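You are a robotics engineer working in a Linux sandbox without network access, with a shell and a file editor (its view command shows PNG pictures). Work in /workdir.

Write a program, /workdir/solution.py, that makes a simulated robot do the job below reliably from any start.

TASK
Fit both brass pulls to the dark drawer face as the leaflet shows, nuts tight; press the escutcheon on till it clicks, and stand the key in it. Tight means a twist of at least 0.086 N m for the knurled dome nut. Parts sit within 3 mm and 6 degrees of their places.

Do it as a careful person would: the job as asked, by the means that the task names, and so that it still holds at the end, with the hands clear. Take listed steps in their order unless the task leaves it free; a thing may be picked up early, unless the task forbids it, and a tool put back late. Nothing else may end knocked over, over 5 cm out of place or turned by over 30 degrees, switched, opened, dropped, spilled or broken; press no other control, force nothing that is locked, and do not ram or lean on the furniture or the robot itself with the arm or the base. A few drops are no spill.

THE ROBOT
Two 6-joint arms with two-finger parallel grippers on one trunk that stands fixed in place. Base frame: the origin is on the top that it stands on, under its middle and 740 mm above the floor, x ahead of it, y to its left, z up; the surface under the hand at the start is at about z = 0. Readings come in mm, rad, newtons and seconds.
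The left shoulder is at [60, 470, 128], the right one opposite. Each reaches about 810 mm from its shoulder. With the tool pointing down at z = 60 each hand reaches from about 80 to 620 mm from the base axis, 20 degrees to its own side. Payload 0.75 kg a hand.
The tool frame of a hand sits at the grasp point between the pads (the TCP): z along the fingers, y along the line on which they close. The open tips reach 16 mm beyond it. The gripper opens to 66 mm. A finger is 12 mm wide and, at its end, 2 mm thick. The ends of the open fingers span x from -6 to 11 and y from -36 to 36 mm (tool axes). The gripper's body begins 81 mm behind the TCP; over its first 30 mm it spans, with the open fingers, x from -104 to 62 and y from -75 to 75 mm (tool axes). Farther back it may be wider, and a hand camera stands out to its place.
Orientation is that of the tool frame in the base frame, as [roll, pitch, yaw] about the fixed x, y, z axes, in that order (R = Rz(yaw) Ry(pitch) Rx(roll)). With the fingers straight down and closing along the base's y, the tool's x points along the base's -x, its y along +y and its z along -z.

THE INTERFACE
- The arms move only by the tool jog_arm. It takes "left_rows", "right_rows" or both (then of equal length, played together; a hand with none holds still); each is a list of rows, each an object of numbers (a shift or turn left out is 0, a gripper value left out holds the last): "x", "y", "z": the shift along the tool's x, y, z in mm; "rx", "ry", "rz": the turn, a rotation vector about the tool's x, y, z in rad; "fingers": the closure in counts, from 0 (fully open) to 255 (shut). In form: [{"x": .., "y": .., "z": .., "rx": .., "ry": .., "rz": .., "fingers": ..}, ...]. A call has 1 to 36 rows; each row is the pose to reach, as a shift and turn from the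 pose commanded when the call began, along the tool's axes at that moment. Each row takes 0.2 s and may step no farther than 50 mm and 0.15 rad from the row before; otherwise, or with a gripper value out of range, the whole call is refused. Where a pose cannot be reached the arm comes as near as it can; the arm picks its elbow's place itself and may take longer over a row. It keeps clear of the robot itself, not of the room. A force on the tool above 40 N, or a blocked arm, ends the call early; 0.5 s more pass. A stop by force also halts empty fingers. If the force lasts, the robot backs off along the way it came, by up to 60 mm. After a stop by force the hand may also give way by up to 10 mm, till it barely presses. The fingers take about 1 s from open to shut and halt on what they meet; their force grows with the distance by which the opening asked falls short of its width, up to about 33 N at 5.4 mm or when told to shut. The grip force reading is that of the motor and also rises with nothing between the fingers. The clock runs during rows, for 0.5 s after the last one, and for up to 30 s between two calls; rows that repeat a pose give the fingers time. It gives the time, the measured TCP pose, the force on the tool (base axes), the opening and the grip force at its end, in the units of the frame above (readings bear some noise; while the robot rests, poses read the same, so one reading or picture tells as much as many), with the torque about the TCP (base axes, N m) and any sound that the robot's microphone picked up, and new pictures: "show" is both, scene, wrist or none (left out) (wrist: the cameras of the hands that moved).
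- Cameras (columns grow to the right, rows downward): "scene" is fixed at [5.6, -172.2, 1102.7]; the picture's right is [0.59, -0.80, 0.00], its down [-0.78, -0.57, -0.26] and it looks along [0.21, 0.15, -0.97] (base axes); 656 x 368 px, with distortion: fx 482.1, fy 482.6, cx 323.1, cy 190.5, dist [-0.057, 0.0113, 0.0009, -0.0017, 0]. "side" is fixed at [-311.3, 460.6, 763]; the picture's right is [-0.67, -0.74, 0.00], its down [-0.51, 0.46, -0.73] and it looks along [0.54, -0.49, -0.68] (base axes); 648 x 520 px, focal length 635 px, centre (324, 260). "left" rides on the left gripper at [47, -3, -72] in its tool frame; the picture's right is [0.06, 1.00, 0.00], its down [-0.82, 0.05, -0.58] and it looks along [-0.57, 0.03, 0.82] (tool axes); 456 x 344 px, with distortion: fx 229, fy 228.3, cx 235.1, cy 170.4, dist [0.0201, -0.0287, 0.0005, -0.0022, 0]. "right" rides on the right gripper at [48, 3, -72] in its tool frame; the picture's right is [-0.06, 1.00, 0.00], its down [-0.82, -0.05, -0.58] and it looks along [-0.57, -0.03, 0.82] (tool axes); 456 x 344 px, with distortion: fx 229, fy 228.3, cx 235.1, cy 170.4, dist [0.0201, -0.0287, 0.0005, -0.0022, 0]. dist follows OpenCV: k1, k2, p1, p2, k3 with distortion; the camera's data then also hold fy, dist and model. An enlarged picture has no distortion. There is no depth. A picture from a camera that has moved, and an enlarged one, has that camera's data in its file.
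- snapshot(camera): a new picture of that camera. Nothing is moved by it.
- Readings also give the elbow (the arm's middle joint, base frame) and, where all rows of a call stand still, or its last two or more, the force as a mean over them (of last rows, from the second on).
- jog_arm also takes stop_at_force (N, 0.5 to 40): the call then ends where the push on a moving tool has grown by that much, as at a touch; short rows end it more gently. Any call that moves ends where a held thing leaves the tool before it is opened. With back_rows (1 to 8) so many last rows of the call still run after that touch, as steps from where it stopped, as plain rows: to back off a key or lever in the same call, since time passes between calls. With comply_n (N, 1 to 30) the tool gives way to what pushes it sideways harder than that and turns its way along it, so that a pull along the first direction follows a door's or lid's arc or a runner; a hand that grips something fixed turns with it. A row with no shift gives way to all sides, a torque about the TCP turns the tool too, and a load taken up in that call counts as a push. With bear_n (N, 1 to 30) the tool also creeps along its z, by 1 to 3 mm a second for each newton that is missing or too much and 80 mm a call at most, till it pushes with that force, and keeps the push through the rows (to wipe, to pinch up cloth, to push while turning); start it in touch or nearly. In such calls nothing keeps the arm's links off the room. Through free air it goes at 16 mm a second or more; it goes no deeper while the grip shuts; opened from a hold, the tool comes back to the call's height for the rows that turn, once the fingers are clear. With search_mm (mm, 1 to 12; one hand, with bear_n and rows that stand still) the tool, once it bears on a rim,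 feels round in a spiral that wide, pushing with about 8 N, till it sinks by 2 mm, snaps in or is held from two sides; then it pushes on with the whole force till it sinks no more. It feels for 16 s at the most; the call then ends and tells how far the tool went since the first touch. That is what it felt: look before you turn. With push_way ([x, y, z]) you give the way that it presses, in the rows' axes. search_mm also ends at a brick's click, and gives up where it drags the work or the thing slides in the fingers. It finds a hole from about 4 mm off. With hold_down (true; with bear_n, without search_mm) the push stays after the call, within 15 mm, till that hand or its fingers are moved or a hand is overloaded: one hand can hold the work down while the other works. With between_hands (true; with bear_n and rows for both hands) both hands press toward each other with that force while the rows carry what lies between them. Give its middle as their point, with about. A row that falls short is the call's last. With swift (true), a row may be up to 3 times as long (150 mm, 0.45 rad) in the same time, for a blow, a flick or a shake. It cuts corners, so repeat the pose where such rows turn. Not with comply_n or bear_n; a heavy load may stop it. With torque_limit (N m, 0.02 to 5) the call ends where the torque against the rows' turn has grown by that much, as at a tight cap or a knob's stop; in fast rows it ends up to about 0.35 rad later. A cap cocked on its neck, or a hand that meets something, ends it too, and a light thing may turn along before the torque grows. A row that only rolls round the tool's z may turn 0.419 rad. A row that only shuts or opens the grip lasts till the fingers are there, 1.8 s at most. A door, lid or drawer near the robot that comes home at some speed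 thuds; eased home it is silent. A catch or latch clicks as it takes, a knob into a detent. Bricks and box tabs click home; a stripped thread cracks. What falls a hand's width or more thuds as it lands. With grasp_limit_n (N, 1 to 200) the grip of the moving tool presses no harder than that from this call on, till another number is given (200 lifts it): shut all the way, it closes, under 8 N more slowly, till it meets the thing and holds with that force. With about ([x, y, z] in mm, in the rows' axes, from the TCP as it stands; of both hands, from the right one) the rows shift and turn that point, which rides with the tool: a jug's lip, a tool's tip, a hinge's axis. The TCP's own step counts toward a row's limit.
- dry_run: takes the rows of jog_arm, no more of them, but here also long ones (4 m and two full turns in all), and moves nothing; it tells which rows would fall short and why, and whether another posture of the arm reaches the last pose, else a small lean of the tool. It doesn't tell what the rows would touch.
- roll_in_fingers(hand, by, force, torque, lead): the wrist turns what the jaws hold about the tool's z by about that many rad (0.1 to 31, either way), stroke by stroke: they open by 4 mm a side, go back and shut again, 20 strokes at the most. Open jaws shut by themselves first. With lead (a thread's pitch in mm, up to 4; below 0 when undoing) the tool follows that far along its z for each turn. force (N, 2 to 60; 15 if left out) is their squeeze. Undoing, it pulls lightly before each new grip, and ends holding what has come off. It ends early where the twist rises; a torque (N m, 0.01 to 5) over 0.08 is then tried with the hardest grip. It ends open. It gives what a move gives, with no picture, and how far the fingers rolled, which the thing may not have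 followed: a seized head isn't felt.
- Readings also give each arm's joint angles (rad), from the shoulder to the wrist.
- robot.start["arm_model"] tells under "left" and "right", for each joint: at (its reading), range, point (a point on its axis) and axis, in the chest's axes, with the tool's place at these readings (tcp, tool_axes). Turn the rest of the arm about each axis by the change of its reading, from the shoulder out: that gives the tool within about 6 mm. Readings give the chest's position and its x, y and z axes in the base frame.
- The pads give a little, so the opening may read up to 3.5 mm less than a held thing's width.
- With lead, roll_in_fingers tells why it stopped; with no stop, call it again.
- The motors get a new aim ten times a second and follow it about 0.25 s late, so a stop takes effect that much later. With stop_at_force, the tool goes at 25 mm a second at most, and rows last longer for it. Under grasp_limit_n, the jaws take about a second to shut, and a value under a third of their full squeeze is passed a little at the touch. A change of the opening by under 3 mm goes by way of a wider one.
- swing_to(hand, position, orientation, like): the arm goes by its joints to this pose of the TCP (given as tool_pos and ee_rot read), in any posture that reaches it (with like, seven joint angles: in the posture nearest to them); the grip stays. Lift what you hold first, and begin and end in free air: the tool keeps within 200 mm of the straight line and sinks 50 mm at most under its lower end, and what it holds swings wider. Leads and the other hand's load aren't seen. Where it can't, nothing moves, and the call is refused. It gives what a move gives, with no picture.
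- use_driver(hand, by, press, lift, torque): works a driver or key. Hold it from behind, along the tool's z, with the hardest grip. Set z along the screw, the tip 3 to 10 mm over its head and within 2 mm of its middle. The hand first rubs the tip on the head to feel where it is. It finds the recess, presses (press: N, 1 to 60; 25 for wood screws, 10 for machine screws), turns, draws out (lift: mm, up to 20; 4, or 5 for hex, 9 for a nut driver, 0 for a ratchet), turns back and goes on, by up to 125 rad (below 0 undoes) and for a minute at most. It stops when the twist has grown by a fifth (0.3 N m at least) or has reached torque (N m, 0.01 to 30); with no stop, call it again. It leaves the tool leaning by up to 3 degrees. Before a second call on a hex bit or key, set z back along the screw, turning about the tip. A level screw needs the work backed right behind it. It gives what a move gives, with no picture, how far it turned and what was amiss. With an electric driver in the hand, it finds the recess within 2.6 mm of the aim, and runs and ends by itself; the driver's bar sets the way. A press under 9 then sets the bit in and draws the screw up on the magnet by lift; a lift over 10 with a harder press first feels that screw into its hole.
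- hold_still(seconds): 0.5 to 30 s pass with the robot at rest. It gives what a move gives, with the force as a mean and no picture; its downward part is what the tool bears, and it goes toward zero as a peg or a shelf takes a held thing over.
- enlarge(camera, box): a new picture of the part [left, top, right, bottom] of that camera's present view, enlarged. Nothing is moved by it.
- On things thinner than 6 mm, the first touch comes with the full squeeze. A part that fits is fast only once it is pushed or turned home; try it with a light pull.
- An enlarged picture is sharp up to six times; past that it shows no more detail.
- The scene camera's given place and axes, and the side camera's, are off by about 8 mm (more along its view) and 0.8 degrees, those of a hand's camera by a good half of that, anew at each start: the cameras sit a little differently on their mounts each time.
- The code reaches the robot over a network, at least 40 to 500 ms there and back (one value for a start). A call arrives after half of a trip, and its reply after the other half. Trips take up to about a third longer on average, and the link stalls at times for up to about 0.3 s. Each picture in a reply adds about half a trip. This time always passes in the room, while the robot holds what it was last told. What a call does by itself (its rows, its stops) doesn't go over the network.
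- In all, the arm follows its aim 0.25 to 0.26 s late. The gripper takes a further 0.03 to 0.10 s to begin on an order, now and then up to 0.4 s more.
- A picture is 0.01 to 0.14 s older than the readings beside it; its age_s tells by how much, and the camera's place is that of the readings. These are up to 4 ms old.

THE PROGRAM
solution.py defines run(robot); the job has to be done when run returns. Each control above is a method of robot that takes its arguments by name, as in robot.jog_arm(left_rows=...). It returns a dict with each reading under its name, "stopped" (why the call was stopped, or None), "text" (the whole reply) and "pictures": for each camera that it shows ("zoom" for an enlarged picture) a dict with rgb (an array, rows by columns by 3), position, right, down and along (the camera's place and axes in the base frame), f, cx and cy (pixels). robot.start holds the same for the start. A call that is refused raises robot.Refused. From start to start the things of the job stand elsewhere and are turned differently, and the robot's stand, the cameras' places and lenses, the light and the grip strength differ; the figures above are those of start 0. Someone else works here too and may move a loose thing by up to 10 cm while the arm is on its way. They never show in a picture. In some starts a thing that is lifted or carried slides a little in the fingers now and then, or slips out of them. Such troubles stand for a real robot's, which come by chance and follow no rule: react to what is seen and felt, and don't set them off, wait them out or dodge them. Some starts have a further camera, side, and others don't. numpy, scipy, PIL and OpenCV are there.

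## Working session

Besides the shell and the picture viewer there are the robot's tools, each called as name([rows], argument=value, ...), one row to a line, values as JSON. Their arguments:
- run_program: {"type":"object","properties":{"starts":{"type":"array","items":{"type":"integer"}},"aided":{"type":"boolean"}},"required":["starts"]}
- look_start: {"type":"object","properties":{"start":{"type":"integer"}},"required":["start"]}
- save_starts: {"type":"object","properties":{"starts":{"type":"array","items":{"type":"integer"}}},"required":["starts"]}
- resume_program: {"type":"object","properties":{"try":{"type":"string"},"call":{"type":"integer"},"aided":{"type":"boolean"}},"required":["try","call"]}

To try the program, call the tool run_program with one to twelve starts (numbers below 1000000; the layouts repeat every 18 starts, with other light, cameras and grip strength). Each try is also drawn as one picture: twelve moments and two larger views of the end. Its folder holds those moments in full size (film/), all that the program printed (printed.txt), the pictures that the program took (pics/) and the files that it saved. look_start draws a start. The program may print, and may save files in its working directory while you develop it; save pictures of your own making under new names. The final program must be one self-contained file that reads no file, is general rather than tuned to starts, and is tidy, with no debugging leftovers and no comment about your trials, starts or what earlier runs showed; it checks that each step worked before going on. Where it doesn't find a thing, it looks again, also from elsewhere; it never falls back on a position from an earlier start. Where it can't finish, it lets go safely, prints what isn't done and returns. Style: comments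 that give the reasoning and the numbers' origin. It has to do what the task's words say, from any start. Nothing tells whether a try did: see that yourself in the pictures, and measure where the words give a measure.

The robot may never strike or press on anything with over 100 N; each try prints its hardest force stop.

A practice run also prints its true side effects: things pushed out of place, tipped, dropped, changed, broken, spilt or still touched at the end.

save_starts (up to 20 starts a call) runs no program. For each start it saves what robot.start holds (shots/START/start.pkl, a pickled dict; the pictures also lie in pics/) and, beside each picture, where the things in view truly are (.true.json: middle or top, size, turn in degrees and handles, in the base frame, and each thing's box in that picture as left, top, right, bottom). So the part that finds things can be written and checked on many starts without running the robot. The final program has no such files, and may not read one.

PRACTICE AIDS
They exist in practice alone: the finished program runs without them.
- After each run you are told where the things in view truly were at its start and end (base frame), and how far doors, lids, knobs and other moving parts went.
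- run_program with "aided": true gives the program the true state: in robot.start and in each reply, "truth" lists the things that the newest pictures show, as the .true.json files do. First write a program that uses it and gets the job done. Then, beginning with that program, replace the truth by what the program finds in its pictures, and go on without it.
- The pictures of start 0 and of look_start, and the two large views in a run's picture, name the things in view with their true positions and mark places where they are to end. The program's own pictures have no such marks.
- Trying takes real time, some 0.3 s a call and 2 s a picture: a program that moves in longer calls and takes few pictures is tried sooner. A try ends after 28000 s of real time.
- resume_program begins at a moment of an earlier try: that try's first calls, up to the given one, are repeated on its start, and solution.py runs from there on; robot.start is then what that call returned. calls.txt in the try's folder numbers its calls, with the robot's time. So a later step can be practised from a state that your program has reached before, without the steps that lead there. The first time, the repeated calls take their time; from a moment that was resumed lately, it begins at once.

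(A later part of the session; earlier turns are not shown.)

View /workdir/v/o.png

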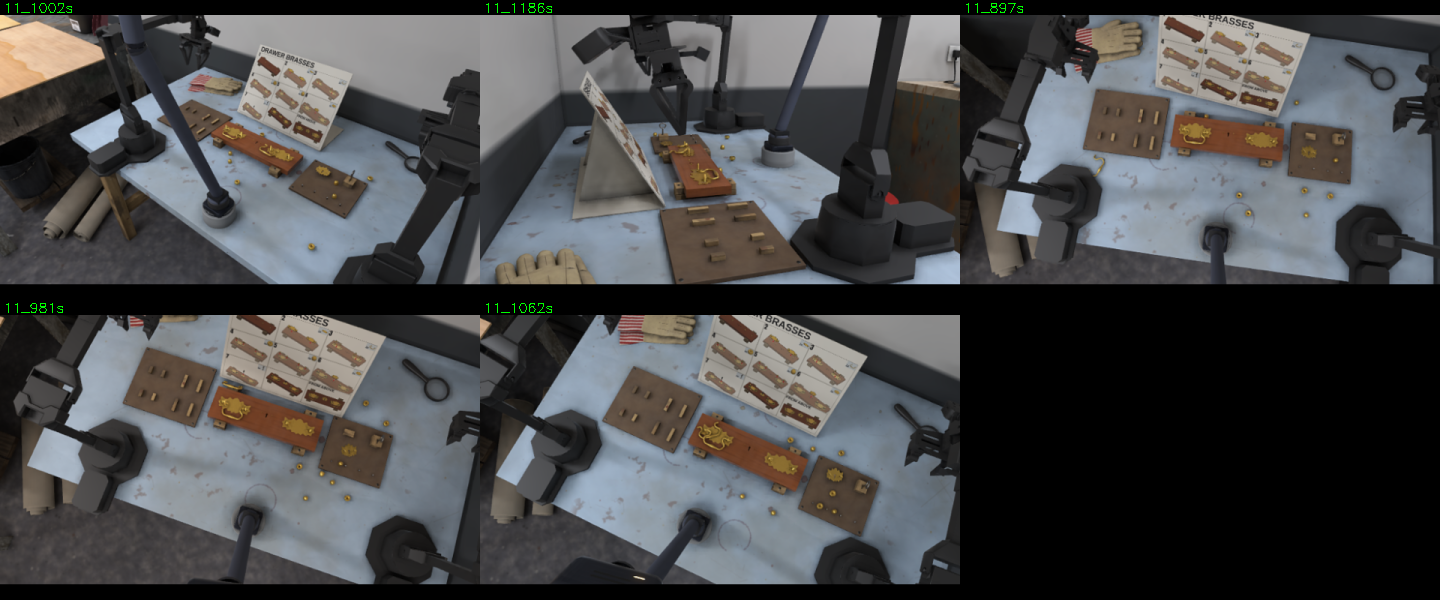

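```bash
cd /workdir && L(){ awk -F'[][ ]' -v a=$2 -v b=$3 '$2>=a && $2<=b' runs/037_start$1/log.txt | grep -E 'stock|sighted|identify|TRUTH|TROUBLE|REST|PICK|fit pick|shut' | grep -v -E "key|'col', 'nut'\]" | sed 's/\[.bac., .bai., .esc.\]/FLAT/' | cut -c1-${4:-130}; }; echo == 4; L 4 178 225 150; L 4 356 385 150 | head -12; echo == 6;  L 6 239 584 220 | grep -E 'stock|\[ ?3[5-9].\. +1[4-9]|\[ ?3[5-9].\. +2[0-4]|TRUTH' | head -20; echo == 17; L 17 237 400 200 | grep -E 'stock|42\.\]|TRUTH|PICK|TROUBLE' | head -30
```

```text
== 4
[181 306]  sighted [167. 343.  10.] 70 -> 168,347/70
[184 310]  identify FLAT [168. 348.  10.] -> 0.96 bail [173.6 360.2   3.1] y-16 t3
[185 310]  PICK bail left [173.6 360.2   3.1] y-16 t3 tool t3 q5 -0.5
[189 316]    fit pick bail [173.6 360.2   3.2] y-16 t3 0.97
[196 328]    shut 0.0
[198 331] TROUBLE the fingers shut to 0.0 mm, which is not a bail
[204 339]  sighted [170. 347.   4.] 72 -> 167,405/61
[206 343]  sighted [170. 347.   4.] 72 -> 161,410/70
[209 345]  identify FLAT [162. 411.  10.] -> 0.69 bail [166.8 428.8   2.8] y-19 t3
[211 350]  sighted [170. 347.   4.] 72 -> 162,413/71
[214 353]  identify FLAT [162. 414.  10.] -> 0.67 bail [167.1 429.    3.8] y-19 t3
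[217 361]  sighted [ 321. -254.   10.] 51 -> 322,-254/53
[220 364]  identify FLAT [ 322. -254.   10.] -> 0.95 escutcheon [ 319.6 -253.9    9.3] y-92 t1
[223 372]  sighted [356. 234.  10.] 69 -> 346,232/74
[356 606]  sighted [363.  89.  42.] 9 ->
[356 606]    TRUTH brass bail [299.0, 103.0, 40.0] -90.0 0
[358 610]  sighted [162. 413.  10.] 73 -> 161,411/70
[361 614]  identify FLAT [161. 412.  10.] -> 0.67 bail [167.  429.1   3.5] y-19 t3
[363 618]  sighted [162. 413.  10.] 73 -> 163,411/71
[366 621]  identify FLAT [163. 411.  10.] -> 0.69 bail [166.8 428.9   2.8] y-19 t3
[368 625]  sighted [162. 413.  10.] 73 -> 161,411/70
[371 628]  identify FLAT [161. 412.  10.] -> 0.66 bail [167.  429.1   3.8] y-19 t3
[374 636]  sighted [ 321. -255.   10.] 52 -> 321,-254/52
[377 638]  identify FLAT [ 321. -254.   10.] -> 0.95 escutcheon [ 319.5 -253.6    9. ] y-92 t1
[379 642]  sighted [ 306. -341.   10.] 14 -> 308,-340/16
[384 651]  sighted [ 189. -334.   10.] 20 -> 190,-334/20
== 6
[287 478] stock b198,-209/13 b384,192/71 b209,-96/19 b212,-169/16 b167,-267/19 b262,-213/15 b441,-316/19 b125,-146/15 b482,-234/20 b313,-226/52 s367,-301/25
[296 496]  sighted [385. 192.  10.] 71 -> 385,188/75
[299 498]  identify FLAT [386. 188.  10.] -> 0.40 bail [408.8 191.9  14.6] y-89 t29
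[301 503]  sighted [385. 192.  10.] 71 -> 385,188/74
[304 506]  identify FLAT [385. 189.  10.] -> 0.38 bail [409.1 191.4  15.5] y-89 t28
[306 510]  sighted [385. 192.  10.] 71 ->
[408 670] stock b198,-208/13 b212,-169/16 b440,-316/19 b210,-96/19 b167,-266/19 b262,-213/15 b124,-146/14 b481,-235/21 b311,-228/49 b388,220/21 b384,186/86 b264,164/21 s367,-301/25
[411 678]  sighted [385. 187.  10.] 86 ->
[411 678]    TRUTH brass bail [300.0, 153.0, 40.0] -91.0 0
[413 682]    TRUTH brass bail [300.0, 153.0, 40.0] -91.0 0
[438 730]  sighted [388. 221.  10.] 21 -> 389,186/78
[441 732]  identify FLAT [390. 187.  10.] -> 0.40 bail [409.3 190.8  20.1] y-91 t26
[444 743]  sighted [388. 221.  10.] 21 -> 388,194/74
[447 745]  identify FLAT [388. 194.  10.] -> 0.37 bail [408.6 193.7  19.9] y-87 t28
[450 757]  sighted [388. 221.  10.] 21 -> 389,188/74
[453 760]  identify FLAT [390. 188.  10.] -> 0.45 bail [412.3 192.1  25.4] y-89 t13
[522 870] stock b167,-266/18 b262,-213/15 b209,-96/19 b199,-208/14 b386,189/72 b212,-169/16 b482,-234/20 b312,-227/51 b440,-315/19 b122,-146/15 s367,-301/25
[530 887]  sighted [387. 189.  10.] 73 -> 385,192/67 389,162/25
[533 890]  identify FLAT [385. 192.  10.] -> 0.37 bail [409.1 191.3  15.9] y-89 t28
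[535 894]  sighted [387. 189.  10.] 73 -> 386,194/75
== 17
[237 374] TROUBLE the bail has slipped in the fingers
[298 463] stock b369,-223/14 b135,-189/14 b211,-305/21 b261,-328/21 b215,-352/15 b318,-313/53 b363,-149/20 b142,-86/16 b391,-308/20 b140,63/69 b252,101/30 b269,122/14 b300,77/13 s317,-400/25
[301 469]  sighted [270. 122.  42.] 14 -> 270,121/13
[306 475]  sighted [270. 122.  42.] 14 -> 270,120/14
[311 482]  sighted [270. 122.  42.] 14 -> 269,122/11
[314 484]    TRUTH brass bail [271.0, 82.0, 41.0] -52.0 4
[316 489]  sighted [253. 101.  42.] 30 -> 253,97/33 269,120/12
[319 491]  identify ['col', 'nut', 'esc'] [253.  98.  42.] -> 0.49 escutcheon [263.4  94.   40.6] y-40 t3
[321 499]  sighted [253. 101.  42.] 30 -> 253,100/29 269,120/14
[324 501]  identify ['col', 'nut', 'esc'] [254. 100.  42.] -> 0.46 nut [248.6 101.5  41.6] y139 t90
[326 509]  sighted [253. 101.  42.] 30 -> 250,102/26 269,120/13
[329 511]  identify ['col', 'nut', 'esc'] [250. 103.  42.] -> 0.59 nut [251.8 106.   36.5] y-0 t0
[329 511]    TRUTH brass bail [271.0, 82.0, 41.0] -52.0 4
[331 517]  sighted [301.  78.  42.] 14 -> 247,90/19 299,76/15
[336 524]  sighted [301.  78.  42.] 14 -> 301,76/14
[341 530]  sighted [301.  78.  42.] 14 -> 247,91/20 299,77/15
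[344 533]    TRUTH brass bail [271.0, 82.0, 41.0] -52.0 4
[356 554]  PICK bail left [153.3  71.5   2.5] y-43 t3 tool t3 q5 -0.6
```

```bash
cd /workdir && cat src/30_shapes.py | sed -n 1,400p
```

```text
# ---------------------------------------------------------------- shapes
# Every shape tells, for rays from one origin (in its own axes), by how many mm they
# miss it; rays that hit it give a negative number. On its outline that is zero.

def mirrored(half):
    half = np.array(half, float)
    return np.r_[half, half[::-1] * (-1, 1)]


def ring(x, y, radius, count=24):
    angles = np.arange(count) * 2 * np.pi / count
    return np.c_[x + radius * np.cos(angles), y + radius * np.sin(angles)]


def rectangle(x0, x1, y0, y1):
    return np.array([(x0, y0), (x1, y0), (x1, y1), (x0, y1)], float)


class Figure:
    """Signed distance from a plane figure with holes, tabulated on a fine grid."""

    def __init__(self, corners, holes=(), cell=0.1, margin=6):
        self.cell = cell
        self.low = corners.min(0) - margin
        self.last = np.ceil((corners.max(0) + margin - self.low) / cell)
        grid = np.zeros(self.last[::-1].astype(int) + 1, np.uint8)
        for loop, value in [(corners, 1)] + [(hole, 0) for hole in holes]:
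            cv2.fillPoly(grid, [np.int32(np.rint((loop - self.low) / cell * 16))], value, shift=4)
        outside, inside = (cv2.distanceTransform(g, cv2.DIST_L2, cv2.DIST_MASK_PRECISE)
                           for g in (1 - grid, grid))
        self.table = cv2.GaussianBlur((outside - inside + grid) * np.float32(cell), (0, 0), 1)

    def __call__(self, x, y):
        u, v = (x - self.low[0]) / self.cell, (y - self.low[1]) / self.cell
        cu, cv = np.clip(u, 0, self.last[0] - 1.001), np.clip(v, 0, self.last[1] - 1.001)
        i, j = cv.astype(int), cu.astype(int)
        a, b, t = cv - i, cu - j, self.table
        return ((1 - a) * ((1 - b) * t[i, j] + b * t[i, j + 1])
                + a * ((1 - b) * t[i + 1, j] + b * t[i + 1, j + 1])
                + np.hypot(u - cu, v - cv) * self.cell)


def crossing(origin, rays, heights):
    """x and y of rays where they pass the given heights."""
    steep = np.where(np.abs(rays[:, 2]) < 1e-3, 1e-3, rays[:, 2])
    reach = (np.asarray(heights) - origin[2]) / steep[:, None]
    return origin[0] + reach * rays[:, :1], origin[1] + reach * rays[:, 1:2]


class Sheet:
    """A flat part; its underside is at z = 0."""

    def __init__(self, corners, holes, thickness):
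        self.figure = Figure(corners, holes)
        self.heights = np.linspace(0, thickness, 3)
        x, y = (g.ravel() for g in np.mgrid[-60:61:3.0, -60:61:3.0])
        flat = np.r_[corners, np.c_[x, y][self.figure(x, y) < 0]]
        self.cloud = np.concatenate([np.c_[flat, np.full(len(flat), z)] for z in (0, thickness)])

    def miss(self, origin, rays):
        return self.figure(*crossing(origin, rays, self.heights)).min(1)


class Lathe:
    """A round part about z, from its profile of (radius, height), taken as solid."""

    def __init__(self, profile):
        profile = np.array(profile, float)
        self.figure = Figure(mirrored(profile), cell=0.05)
        self.cloud = np.concatenate([np.c_[ring(0, 0, r, 16), np.full(16, z)] for r, z in profile])
        self.middle = middle_of(self)
        self.reach = np.linalg.norm(self.cloud - self.middle, axis=1).max()

    def miss(self, origin, rays):
        along = rays @ (self.middle - origin)
        for span in (self.reach, self.reach / 8):       # coarse, then fine
            along = along[:, None] + np.linspace(-span, span, 17)
            points = origin + along[..., None] * rays[:, None]
            gap = self.figure(np.hypot(points[..., 0], points[..., 1]), points[..., 2])
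            along = along[np.arange(len(rays)), gap.argmin(1)]
        return gap.min(1)


class Wire:
    """A part of round section, from chains of (x, y, z, radius): a row of spheres."""

    def __init__(self, *chains):
        beads = []
        for chain in map(np.array, chains):
            run = np.r_[0, np.cumsum(np.linalg.norm(np.diff(chain[:, :3], axis=0), axis=1))]
            places = np.linspace(0, run[-1], int(run[-1] / 0.7) + 2)
            beads.append(np.array([np.interp(places, run, column) for column in chain.T]).T)
        beads = np.concatenate(beads)
        self.centres, self.radii = beads[:, :3], beads[:, 3]
        self.cloud = np.concatenate([self.centres[::2] + self.radii[::2, None] * way
                                     for way in np.r_[np.eye(3), -np.eye(3)]])

    def miss(self, origin, rays):
        offset = self.centres - origin
        across = np.maximum((offset ** 2).sum(1) - (rays @ offset.T) ** 2, 0)
        return (np.sqrt(across) - self.radii).min(1)


class Joined:
    """A part made up of several shapes, each with its pose in the part."""

    def __init__(self, *pieces):
        self.pieces = pieces
        self.cloud = np.concatenate([pose(shape.cloud) for shape, pose in pieces])

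    def miss(self, origin, rays):
        return np.min([miss_of(shape, pose, Pose(p=origin), rays) for shape, pose in self.pieces], axis=0)


def middle_of(shape):
    return (shape.cloud.min(0) + shape.cloud.max(0)) / 2


def miss_of(shape, pose, camera, local_rays):
    """By how much a camera's rays miss the shape at that pose."""
    seen = pose.inverse() @ camera
    return shape.miss(seen.p, local_rays @ seen.R.T)
```

```bash
cd /workdir && sed -n 18,330p src/40_parts.py
```

```text
    """A sort of part: its shape, and the attitudes that it may be found lying in.

    Metal seen at a grazing angle mirrors what is round it and loses its own colour.
    shining lists what still shows it, as seen from above, the side and below."""

    def __init__(self, name, shape, attitudes, shining=None, metal="brass"):
        self.name, self.shape, self.attitudes, self.metal = name, shape, attitudes, metal
        self.shining = shining or [shape] * 3
        self.round = isinstance(shape, Lathe)
        self.middle = middle_of(shape)
        self.size = 2 * np.linalg.norm(shape.cloud - self.middle, axis=1).max()

    def shine(self, way):
        """What shines when seen from that direction, in the part's axes."""
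        return self.shining[1 - round(unit(way)[2] / 1.4)]

    def misses(self, pose, camera, rays):
        """By how much a camera's rays miss the whole part, and what shines of it."""
        shine = self.shine(pose.inverse()(camera.p))
        whole = miss_of(self.shape, pose, camera, rays)
        return whole, whole if shine is self.shape else miss_of(shine, pose, camera, rays)

    def outline_miss(self, pose, camera, rays):
        """Either outline may show as an edge, so the nearer one counts."""
        whole, shine = self.misses(pose, camera, rays)
        return np.where(np.abs(whole) < np.abs(shine), whole, shine)

    def lowest(self, pose):
        return float(pose(self.shape.cloud)[:, 2].min())

    def overturned(self, pose):
        """A flat part with its other face up, which gives the same outline."""
        return pose @ Pose(turn(Y_AXIS * np.pi), 2 * self.middle * UP)

    @cached_property
    def silhouettes(self):
        """(mm per cell, pattern per attitude) as seen from above. A pattern adds up to
        1 over a band inside the outline and to -1 over a band outside it."""
        cell = float(np.clip(self.size / 60, 0.5, 1.2))
        half = int((self.size / 2 + 4) / cell)
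        x, y = np.mgrid[-half:half + 1, -half:half + 1] * cell
        rays = unit(np.stack([x, y, np.full(x.shape, -2000.0)], -1)).reshape(-1, 3)
        patterns = []
        for axes in self.attitudes:
            shine = self.shine(axes[2])
            miss = shine.miss(middle_of(shine) + 2000 * axes[2], rays @ axes).reshape(x.shape)
            inside, outside = (miss < 0) & (miss > -5), (miss > 1) & (miss < 4)
            patterns.append(np.float32(inside / inside.sum() - outside / outside.sum()))
        return cell, patterns


def turned_round(count, attitude=np.eye(3)):
    return [turn(UP * 2 * np.pi * n / count) @ attitude for n in range(count)]


ON_NECK_AND_RIM, ON_SIDE, ON_HEAD = (turn(X_AXIS * np.radians(angle)) for angle in (48, 90, 180))

# Origin: on the underside, between the holes.
PLATE = Kind("backplate", Sheet(mirrored([
    (0, 28), (7, 25), (11, 19.6), (13, 19), (14.5, 19.5), (20.5, 23), (22, 23.2), (23, 22.3),
    (26.3, 16.5), (28, 14.8), (35, 13.2), (37, 13.2), (47, 17.4), (48.5, 17.1), (49.3, 15.8),
    (47, 6), (52, 1), (52.2, 0), (52, -1), (46, -6), (46.7, -12.6), (46.2, -14), (45, -14.6),
    (36, -13), (31, -19), (29.7, -19.6), (28.5, -19.3), (20, -15), (14.8, -20.7),
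    (13.5, -21.3), (6, -19), (0, -24)]), [ring(38, 0, 3), ring(-38, 0, 3)], 2.0), turned_round(36))
LUGS = [(x, y, 4.0) for x in (-29.5, 29.5) for y in (-4.2, 4.2)]

# Origin: on the underside, in the round of the keyhole.
ESCUTCHEON = Kind("escutcheon", Sheet(mirrored([
    (0, 24), (3.3, 22), (5.3, 16.8), (6.3, 16.3), (7.3, 16.7), (9.7, 19.2), (10.5, 19.2),
    (11.2, 18.6), (12.7, 13), (16.3, 11.3), (17.7, 11.3), (22.6, 14.7), (23.6, 14.3), (22.5, 5),
    (25, 0), (22, -5), (22.2, -11.6), (21.4, -12.3), (17.1, -10.8), (14.7, -15.9), (13.8, -16.3),
    (9.6, -12.6), (7, -17.4), (6.1, -17.8), (2.8, -15.8), (0, -20)]),
    [ring(16, 0, 1.7), ring(-16, 0, 1.7), ring(0, 0, 3.3), rectangle(-1.7, 1.7, -10.6, 0)], 1.6),
    turned_round(48))

# Origin: between the pivot ends, on the wire's axis. Half of it, as (x, y, radius):
HALF_BAIL = [(31.5, 0, 2), (25, 0, 2), (22.2, -1.2, 2), (21, -4, 2), (21, -9, 2), (22.5, -12, 2),
             (29.5, -18.5, 2), (31.5, -21.5, 2), (32, -24.5, 2), (31.3, -27.5, 2), (28, -33.5, 2),
             (25, -36.7, 2), (21, -38, 2), (14.5, -38, 2), (12.5, -38, 2.8), (11, -38, 2.6),
             (6, -38, 3.6), (4, -38, 4), (0, -38, 4)]
BAIL = Kind("bail", Wire(*([(side * x, y, 0, r) for x, y, r in HALF_BAIL] for side in (-1, 1))),
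            turned_round(36))

# Origin: in the middle of the underside. The collar stands on its narrow neck.
COLLAR_TOP = [(9, 11.7), (8.2, 12.5), (0, 12.5)]
COLLAR_SHAPE = Lathe([(0, 0), (4.3, 0), (4.3, 5.3), (9, 5.3)] + COLLAR_TOP)
COLLAR = Kind("collar", COLLAR_SHAPE,
              [np.eye(3), ON_HEAD] + turned_round(8, ON_SIDE) + turned_round(8, ON_NECK_AND_RIM),
              [Lathe([(0, 11.3), (9, 11.3)] + COLLAR_TOP), COLLAR_SHAPE,
               Lathe([(0, 5.3), (9, 5.3), (9, 5.9), (0, 5.9)])])
NUT_TOP = [(7.45, 7.6), (6.5, 9), (5.9, 11.2), (4.2, 13), (1.8, 13.9), (0, 14.1)]
NUT_SHAPE = Lathe([(0, 0), (7.45, 0)] + NUT_TOP)
NUT = Kind("nut", NUT_SHAPE, [np.eye(3)] + turned_round(12, ON_SIDE),
           [Lathe([(0, 3), (7.45, 3)] + NUT_TOP), NUT_SHAPE, NUT_SHAPE])

# Origin: at the shank's foot. The oval bow and the bit lie in the y-z plane.
BOW_MIDDLE = 49.0
BOW = [(0, 10.8 * np.sin(a), BOW_MIDDLE + 8.65 * np.cos(a), 2.0) for a in np.linspace(0, 2 * np.pi, 41)]
SHANK = Lathe([(0, 0), (2.5, 0), (2.5, 20), (2.5, 37.3), (3.3, 37.9), (3.3, 40), (0, 40)])
BIT = Sheet(rectangle(-9.9, -2.2, -9.7, 0), [], 2.0), Pose(turn(Y_AXIS * np.pi / 2), (-1, 0, 0))
KEY_SHAPE = Joined((Wire(BOW), Pose()), (SHANK, Pose()), BIT)
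KEY = Kind("key", KEY_SHAPE, turned_round(24)[:12], [Wire(BOW, [(0, 0, 40, 2.2), (0, 0, 38.9, 3.3)])] * 3, "steel")
WHOLE_KEY = Kind("key", KEY_SHAPE, [], metal="dim")     # as it shows against a plain ground
# The hole for shank and bit in the top of the key's block, which is 17 mm above the key's foot.
KEYWAY = Figure(mirrored([(0, 3.8), (3.8, 3.8), (3.8, -3.8), (1.8, -3.8), (1.8, -10.3), (0, -10.3)]))
ABOUT_FACE = level(0, 0, 0, np.pi)
FLAT = PLATE, BAIL, ESCUTCHEON


# ---------------------------------------------------------------- fitting parts to pictures

def refined(kind, pose, views, spread, reaches, axes=np.eye(3), pivot=None):
    """The pose at which the part's outline falls on the pictures' edges.

    spread is how far it may shift (mm) and turn (rad) along the given axes, about its
    middle or the pivot; reaches lists, round by round, how far off edges are sought."""
    pivot = kind.middle if pivot is None else pivot

    def moved(x):
        R = turn(axes @ x[3:]) @ pose.R
        return Pose(R, pose(pivot) + axes @ x[:3] - R @ pivot)

    def misfit(x):
        guess = moved(x)
        return np.concatenate([kind.outline_miss(guess, view.camera, rays) for view, rays in sights])

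    x = np.zeros(6)
    for within in reaches:
        sights = [(view, edges_near(kind, moved(x), view, within)) for view in views]
        x, _ = robust_fit(misfit, x, spread, [within / 2, within / 4, within / 8], np.zeros(6))
    return moved(x)


def edges_near(kind, pose, view, within, most=150):
    """Rays to the edges of metal that pass near the part's outline."""
    rays = view.local_rays(view.edges(kind.metal))
    offset = view.camera.inverse()(pose(kind.middle))
    rays = rays[np.linalg.norm(np.cross(rays, offset), axis=1) < kind.size / 2 + within]
    return thinned(rays[np.abs(kind.outline_miss(pose, view.camera, rays)) < within], most)


def agreement(kind, pose, views):
    """How well the part at that pose explains the pictures: 1 if it is all metal just
    inside its outline and none just outside, 0 if there is no telling the two apart."""
    scores = []
    for view in views:
        corners = view.pixels(pose(kind.shape.cloud))
        low, high = corners.min(0), corners.max(0)
        low, high = low - 0.12 * (high - low).max(), high + 0.12 * (high - low).max()
        pixels = np.stack(np.meshgrid(*np.linspace(low, high, 90).T), -1).reshape(-1, 2)
        metal, plain = view.sample(view.mask(kind.metal), pixels)
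        whole, shine = kind.misses(pose, view.camera, view.local_rays(pixels))
        inside, outside = plain & (shine < -0.2) & (shine > -1.6), plain & (whole > 0.3) & (whole < 1.7)
        if min(inside.sum(), outside.sum()) > 20:
            scores.append(metal[inside].mean() - metal[outside].mean())
    return float(np.mean(scores)) if scores else 0.0
```

```bash
cd /workdir && cat dev/fits.py; cat dev/t31.py | head -30; python dev/fits.py 037_start4:209,361+037_start6:299,453+037_start2:237,242+037_start17:319,329 4 2>&1 | tail -3
```

```text
# fits.py RUN N,N,... [cols] [k]: pictures of the logged fits with their outlines
import sys; sys.path.insert(0,'dev')
from lib import *
K={k.name:k for k in HOLDS}
def outline(kind,pose,v):
    h,w=v.rgb.shape[:2]; px=np.stack(np.meshgrid(np.arange(0,w,1.5),np.arange(0,h,1.5)),-1).reshape(-1,2)
    c=v.pixels(pose(kind.shape.cloud)); px=px[np.all((px>c.min(0)-15)&(px<c.max(0)+15),1)]
    if not len(px): return px
    m=miss_of(kind.shape,pose,v.camera,v.local_rays(px)); s=length(pose(kind.middle)-v.camera.p)/v.lens[0,0]
    return px[np.abs(m)<.5*s][::3]
if __name__=='__main__':
    ims=[]; k=float(sys.argv[3]) if len(sys.argv)>3 else 1
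    for item in sys.argv[1].split('+'):
        name,ns=item.split(':'); r=Run(name)
        for n in map(int,ns.split(',')):
            v=r.view(n); f=[d for d in r.tagged('fit') if n in d['views'] and d['kind']]
            pts=[outline(K[f[-1]['kind']],Pose(f[-1]['R'],f[-1]['p']),v)] if f else []
            ims.append(show(v,pts,txt='%s %d %s'%(name,n,'%s %.2f'%(f[-1]['who'],f[-1]['score']) if f else ''),k=k))
    grid(ims,int(sys.argv[2]) if len(sys.argv)>2 else 3,'v/o.png')
from lib import *
exec(open('/workdir/dev/harness.py').read().split('_follow = Arm.follow')[0]); exec(open('/workdir/dev/job.py').read().split('RESUME=None')[0])
def restored(name,n):
    D=stream('/workdir/runs/%s/data.pkl'%name); REC[0]=Fake(None); T=lambda t:[d for d in D if d['tag']==t]
    c=[d for d in T('check') if d['n']==n][-1]; return D,restore(c['blob'],T('room')[-1]['blob'])
```

View /workdir/v/o.png

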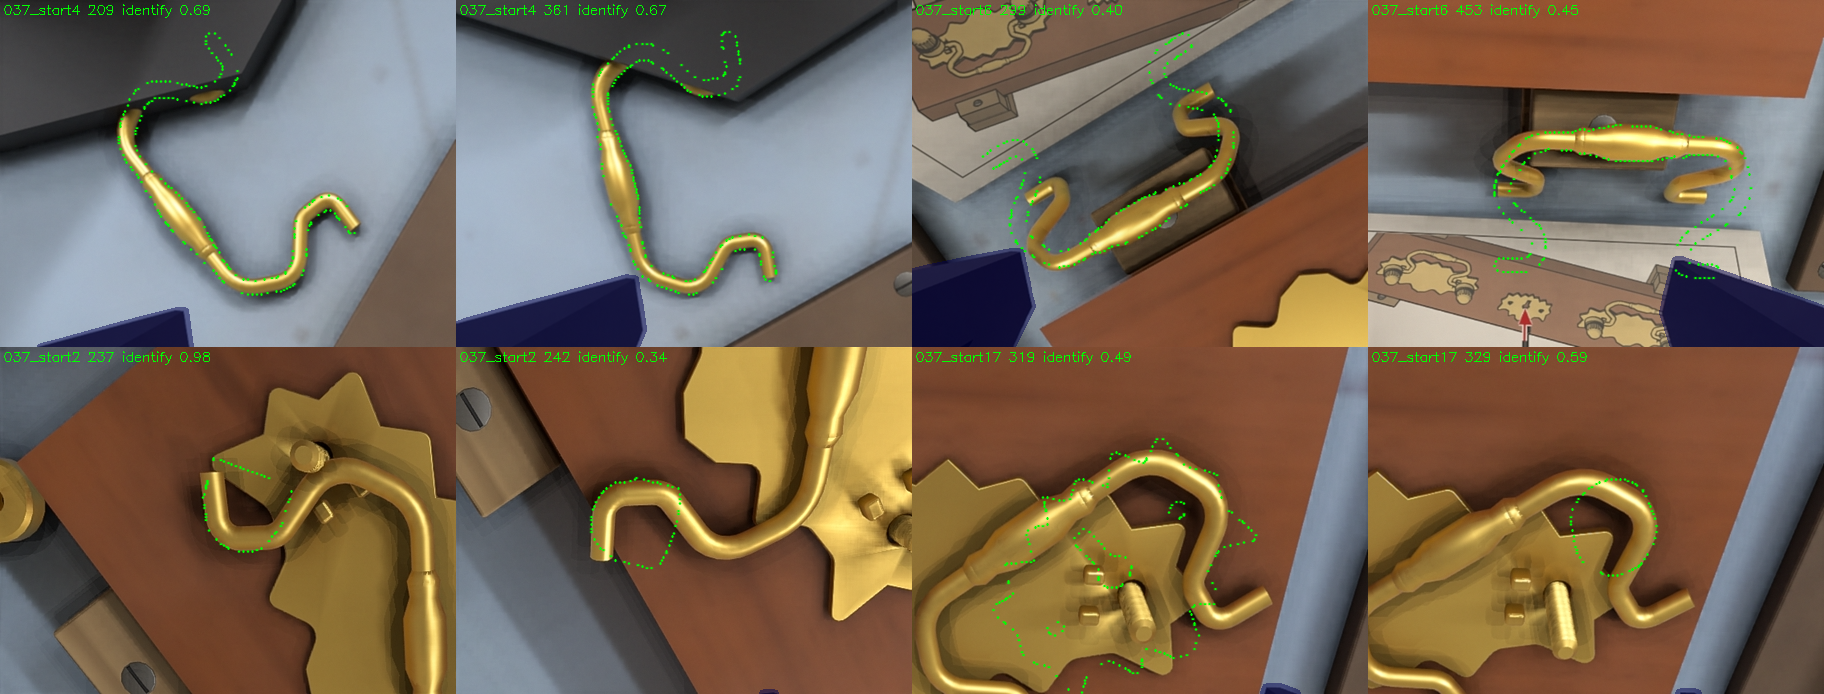

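```bash
cd /workdir && cat src/20_view.py; cat dev/lib.py
```

```text
# ---------------------------------------------------------------- pictures

class View:
    """One picture: its lens, its colours sorted by material, and where it was taken."""

    def __init__(self, picture, camera, joints=None, balance=(1, 1, 1), bias=None):
        self.camera, self.joints, self.balance = camera, joints, balance
        self.bias = bias        # where its data put the tool, less the position reading
        self.rgb = picture["rgb"]
        self.size = np.array(self.rgb.shape[1::-1])
        # The given centre counts from the picture's corner, pixels from their middles.
        self.lens = np.array([[picture["f"], 0, picture["cx"] - 0.5],
                              [0, picture.get("fy", picture["f"]), picture["cy"] - 0.5],
                              [0, 0, 1]])
        self.dist = np.array(picture.get("dist", np.zeros(5)), float)
        self.zoom = picture["f"] / 229
        self.hidden = np.zeros(self.rgb.shape[:2], bool)      # behind the fingers
        self.outlines = {}

    # -- materials

    def channels(self):
        """Red, green and blue without the camera's colour cast, and a scale for their differences."""
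        r, g, b = cv2.split(cv2.GaussianBlur(np.float32(self.rgb), (0, 0), 0.8) * np.float32(self.balance))
        return r, g, b, np.maximum(np.maximum(r, g), b) + 15

    def yellowness(self):
        """It reads about 0.4 on brass, 0.22 on bare wood, 0.18 on the drawer face."""
        r, g, b, scale = self.channels()
        return (np.minimum(r, g) - b) / scale

    def warmth(self):
        """Red over blue reads -0.15 on the bench, 0 on paper and steel, 0.3 on the trays."""
        r, _, b, scale = self.channels()
        return (r - b) / scale

    @cached_property
    def hues(self):
        return np.stack([self.warmth(), self.yellowness()], -1)

    @cached_property
    def light(self):
        return sum(self.channels()[:3]) / 3

    @cached_property
    def brass(self):
        yellow = self.yellowness()
        # Highlights on brass wash out, but nothing else is both so bright and warm.
        core = (yellow > 0.3) | ((self.channels()[1] > 205) & (yellow > 0.08))
        # Colours blur, so the rim of brass lies halfway between it and what is beside it.
        beside = cv2.erode(yellow, np.ones((9, 9)))
        return core | (grown(core, 3) & (yellow > (beside + 0.42) / 2))

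    @cached_property
    def faint_brass(self):
        """Brass in a wide picture, where a wire is too thin to show its full colour."""
        yellow = self.yellowness()
        stands_out = cv2.morphologyEx(yellow, cv2.MORPH_TOPHAT, np.ones((11, 11)))
        return self.brass | ((stands_out > 0.2) & (yellow > 0.1))

    @cached_property
    def red(self):
        """Red over green reads about 0.38 on the drawer face, 0.17 on brass and trays."""
        r, g, b, scale = self.channels()
        return ((r - g) / scale > 0.28) & (g - b > 0.08 * r) & (r > 40)

    @cached_property
    def bench(self):
        return (self.warmth() < -0.07) & (self.channels()[2] > 60)

    @cached_property
    def brown(self):
        return (self.warmth() > 0.17) & ~self.red & ~self.brass

    @cached_property
    def grey(self):
        return np.abs(self.warmth() - 0.04) < 0.11

    @cached_property
    def steel(self):
        """Grey, less the thin grey seams where the bench's blue blurs into brown."""
        return opened(self.grey, 1 + 2 * int(min(self.zoom, 2)))

    @cached_property
    def dim(self):
        """Steel, and also where it mirrors the ground: in its hue, but half as bright."""
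        ground = cv2.morphologyEx(self.light, cv2.MORPH_CLOSE, np.ones((2 * int(10 * self.zoom) + 1,) * 2))
        return self.steel | (self.light < 0.78 * ground)

    def mask(self, metal):
        return getattr(self, metal)

    # -- places and edges

    def pixels(self, points, camera=None):
        """Where points appear; those behind the camera come out far off the picture."""
        camera = camera or self.camera
        local = (np.asarray(points, float) - camera.p) @ camera.R
        depth = np.maximum(local[..., 2], 1e-3)
        x, y = local[..., 0] / depth, local[..., 1] / depth
        k1, k2, p1, p2 = self.dist[:4]
        rr = np.minimum(x * x + y * y, 2.0)       # the lens model ends at the corners
        gain = 1 + k1 * rr + k2 * rr * rr
        u = x * gain + 2 * p1 * x * y + p2 * (rr + 2 * x * x)
        v = y * gain + p1 * (rr + 2 * y * y) + 2 * p2 * x * y
        found = np.stack([u, v], -1) * self.lens[[0, 1], [0, 1]] + self.lens[:2, 2]
        return np.where(local[..., 2:] > 5, np.clip(found, -1e4, 1e4), -1e4)

    def local_rays(self, pixels):
        """Unit rays through pixels, in the camera's axes."""
        if len(pixels) == 0:
            return np.zeros((0, 3))
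        flat = cv2.undistortPoints(np.asarray(pixels, float).reshape(-1, 1, 2),
                                   self.lens, self.dist).reshape(-1, 2)
        return unit(np.c_[flat, np.ones(len(flat))])

    def rays(self, pixels):
        return self.local_rays(pixels) @ self.camera.R.T

    def ground(self, pixels, height):
        """Where the rays through pixels come down to that height."""
        rays = self.rays(pixels)
        reach = (height - self.camera.p[2]) / np.minimum(rays[:, 2], -1e-3)
        return self.camera.p + rays * reach[:, None]

    def sample(self, image, pixels):
        """The image's values at pixels, and whether each is in plain view."""
        pixels = np.asarray(pixels)
        column, row = np.moveaxis(np.clip(np.rint(pixels), 0, self.size - 1).astype(int), -1, 0)
        inside = ((pixels > 1) & (pixels < self.size - 2)).all(-1)
        return image[row, column], inside & ~self.hidden[row, column]

    def sharpen(self, points, normals, reach=3, image=None):
        """Slides points along their normals to where the colour changes fastest.

        Gives the new points, to a fraction of a pixel, and which of them are in
        plain view and on a real edge."""
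        if len(points) == 0:
            return points, np.zeros(0, bool)
        image = np.float32(self.rgb) if image is None else image
        steps = np.arange(-reach - 0.5, reach + 1.01, 0.5)
        lines = (points[:, None] + steps[:, None] * normals[:, None]).astype(np.float32)
        profile = cv2.remap(image, lines, None, cv2.INTER_LINEAR).reshape(len(points), len(steps), -1)
        change = unit(profile[:, -2:].mean(1) - profile[:, :2].mean(1))
        slope = np.einsum("nkc,nc->nk", profile[:, 2:] - profile[:, :-2], change)
        peak = np.clip(slope.argmax(1), 1, slope.shape[1] - 2)
        near = np.abs(np.arange(slope.shape[1]) - peak[:, None]) <= 3
        weight = np.maximum(slope - 0.4 * slope.max(1, keepdims=True), 0) * near
        shift = (weight * steps[1:-1]).sum(1) / np.maximum(weight.sum(1), 1e-6)
        plain = self.sample(self.hidden, lines[:, [0, -1]])[1].all(1)
        return points + shift[:, None] * normals, plain & (slope.max(1) > 3)

    def outline(self, mask, reach=3, image=None):
        """The picture's edges along a mask's rim; colour alone is blurred over two pixels."""
        mask = mask.astype(np.uint8)
        loops = [c[:, 0] for c in cv2.findContours(mask, cv2.RETR_LIST, cv2.CHAIN_APPROX_NONE)[0]
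                 if len(c) >= 12]
        if not loops:
            return np.zeros((0, 2))
        points = thinned(np.concatenate(loops), 3000)
        down, right = np.gradient(cv2.GaussianBlur(mask.astype(np.float32), (0, 0), 1.5))
        normals = -unit(np.c_[right[points[:, 1], points[:, 0]], down[points[:, 1], points[:, 0]]])
        points, good = self.sharpen(points, normals, reach, image)
        return points[good]

    def edges(self, metal):
        if metal not in self.outlines:
            self.outlines[metal] = self.outline(closed(self.mask(metal), 3 if self.zoom < 3 else 5),
                                                2 if self.zoom < 1.5 else 3)
        return self.outlines[metal]


def opened(mask, size):
    return cv2.morphologyEx(mask.astype(np.uint8), cv2.MORPH_OPEN, np.ones((size, size))) > 0


def closed(mask, size):
    return cv2.morphologyEx(mask.astype(np.uint8), cv2.MORPH_CLOSE, np.ones((size, size))) > 0


def grown(mask, pixels):
    disc = cv2.getStructuringElement(cv2.MORPH_ELLIPSE, (2 * int(pixels) + 1,) * 2)
    return cv2.dilate(mask.astype(np.uint8), disc) > 0


def patches(mask, least):
    """The mask's connected patches of at least so many pixels, as (column, row) lists."""
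    count, labels, stats, _ = cv2.connectedComponentsWithStats(mask.astype(np.uint8))
    return [np.argwhere(labels == n)[:, ::-1] for n in range(1, count)
            if stats[n, cv2.CC_STAT_AREA] >= least]


def thinned(items, most):
    """At most so many of the items, evenly spread."""
    return items[np.linspace(0, len(items) - 1, min(most, len(items))).astype(int)]


def line_distance(points, corners):
    """Distance of plane points from a chain of corners; positive on the chain's left."""
    start, along = corners[:-1], np.diff(corners, axis=0)
    offset = points[:, None] - start
    part = np.clip((offset * along).sum(-1) / np.maximum((along ** 2).sum(-1), 1e-12), 0, 1)
    gap = np.linalg.norm(offset - part[..., None] * along, axis=-1)
    side = along[:, 0] * offset[..., 1] - along[:, 1] * offset[..., 0]
    nearest = np.arange(len(points)), gap.argmin(1)
    return gap[nearest] * np.sign(side[nearest])
import os,sys,glob,pickle,warnings; sys.path.insert(0,'/workdir/dev')
for _f in sorted(glob.glob('/workdir/src/*.py')): exec(compile(open(_f).read(),_f,'exec'))
from plot import plot,grid
np.set_printoptions(precision=2,suppress=True,linewidth=170)
def show(v,pts=(),lines=(),txt='',k=1):
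    im=np.clip(v.rgb,0,255).astype(np.uint8)[:,:,::-1].copy()
    im[v.hidden]=im[v.hidden]//2+np.uint8([40,0,0])
    if k!=1: im=cv2.resize(im,None,fx=k,fy=k,interpolation=cv2.INTER_CUBIC)
    C=[(0,255,0),(255,0,255),(255,255,0),(0,0,255)]
    for n,P in enumerate(pts):
        for p in np.asarray(P).reshape(-1,2): cv2.circle(im,tuple(np.int32((p*k+(k-1)/2)*16).tolist()),10,C[n%4],-1,cv2.LINE_AA,4)
    for P in lines: cv2.polylines(im,[np.int32((np.asarray(P)*k+(k-1)/2)*16)],False,(0,0,255),1,cv2.LINE_AA,4)
    cv2.putText(im,txt,(3,14),0,.45,(0,255,0),1); return im
def stream(f):
    out=[]
    with open(f,'rb') as h:
        while True:
            try: out.append(pickle.load(h))
            except EOFError: return out
def unpack(r):
    r=dict(r)
    if r.get('pictures'): r['pictures']={k:dict(p,rgb=cv2.imdecode(p['rgb'],1)) for k,p in r['pictures'].items()}
    return r
class Fake:
    def __init__(s,start): s.start=start
def shot(n): return pickle.load(open('/workdir/shots/%d/start.pkl'%n,'rb'))
def load_views(run,CAMQ=True):
    R=stream('/workdir/runs/%s/rec.pkl'%run); D=stream('/workdir/runs/%s/data.pkl'%run); st=unpack(R[0][2])
    arms=[Arm(Fake(st),h,[]) for h in('left','right')]; out={a:[] for a in arms}
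    for d in D:
        if d['tag']=='view':
            a=arms[d['arm']=='right']; p=list(unpack(R[d['n']][2])['pictures'].values())[0]
            if CAMQ:
                M=Pose(turn((-.4902,-.4612,1.4594) if a.side>0 else (-.4696,-.4979,1.5742)),(47.47,-a.side*2.85,-71.7))
                d['q']=backward((Pose(orthonormal(np.c_[p['right'],p['down'],p['along']]),p['position'])@M.inverse()).moved(-a.shoulder))
            v=View(p,a.tool_at(d['q'])@a.mount,d['q']); v.what=d['what']; a.hide_fingers(v,66); out[a].append(v)
    return arms,out
def calibrated(s):
    arms,V=load_views('008_start%d'%s); A,R,p=pickle.load(open('/workdir/v/cal%d.pkl'%s,'rb'))
    for a,(o,r,mR,mp) in zip(arms,A):
        a.offsets,a.rise,a.mount=o,r,Pose(mR,mp)
        for v in V[a]: v.camera=a.tool_at(v.joints)@a.mount; a.hide_fingers(v,66)
    return arms,V,Pose(R,p)
class Run:
    """A recorded try: its views with the cameras they had, and the calibrated state."""
    def __init__(s,name):
        s.name=name; s.R=sum((stream(f) for f in sorted(glob.glob('/workdir/runs/%s/rec*.pkl'%name))),[]); s.D=stream('/workdir/runs/%s/data.pkl'%name)
        s.start=unpack(s.R[0][2]); s.n=int(name.split('start')[1]); s.V={d['n']:d for d in s.D if d['tag']=='view'}
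        st=[d for d in s.D if d['tag']=='state']
        if st:
            st=st[0]
            if os.path.exists('/workdir/v/st_%s.pkl'%name): st=pickle.load(open('/workdir/v/st_%s.pkl'%name,'rb'))
            s.face=Pose(*st['face']); s.learned_at=st['n']
            if 'left' not in (s.start.get('pictures') or {}): s.start=unpack(stream(sorted(glob.glob('/workdir/runs/*_start%d/rec.pkl'%s.n))[0])[0][2]) if s.n>19 else shot(s.n)
            s.arms=[Arm(Fake(s.start),h,[]) for h in('left','right')]
            for a,(o,r,R,p,b,bias,l,g) in zip(s.arms,st['arms']): a.offsets,a.base,a.mount,a.balance=o,(Pose(*r) if isinstance(r,tuple) else Pose(p=a.shoulder+UP*r)),Pose(R,p),b
    def view(s,n):
        d=s.V[n]; a=s.arms[d['arm']=='right']; p=list(unpack(s.R[n][2])['pictures'].values())[0]
        v=View(p,a.tool_at(d['q'])@a.mount,d['q'],a.balance); a.hide_fingers(v,d['gap']); v.arm=a; v.n=n; return v
    def tagged(s,tag): return [d for d in s.D if d['tag']==tag]
LOOKS=['014_start16']+['015_start%d'%s for s in (2,3,4,9,12,13,15)]
NAMES={'brass backplate':PLATE,'brass bail':BAIL,'brass pivot collar':COLLAR,'knurled dome nut':NUT,'brass escutcheon':ESCUTCHEON,'steel drawer key':KEY}
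```

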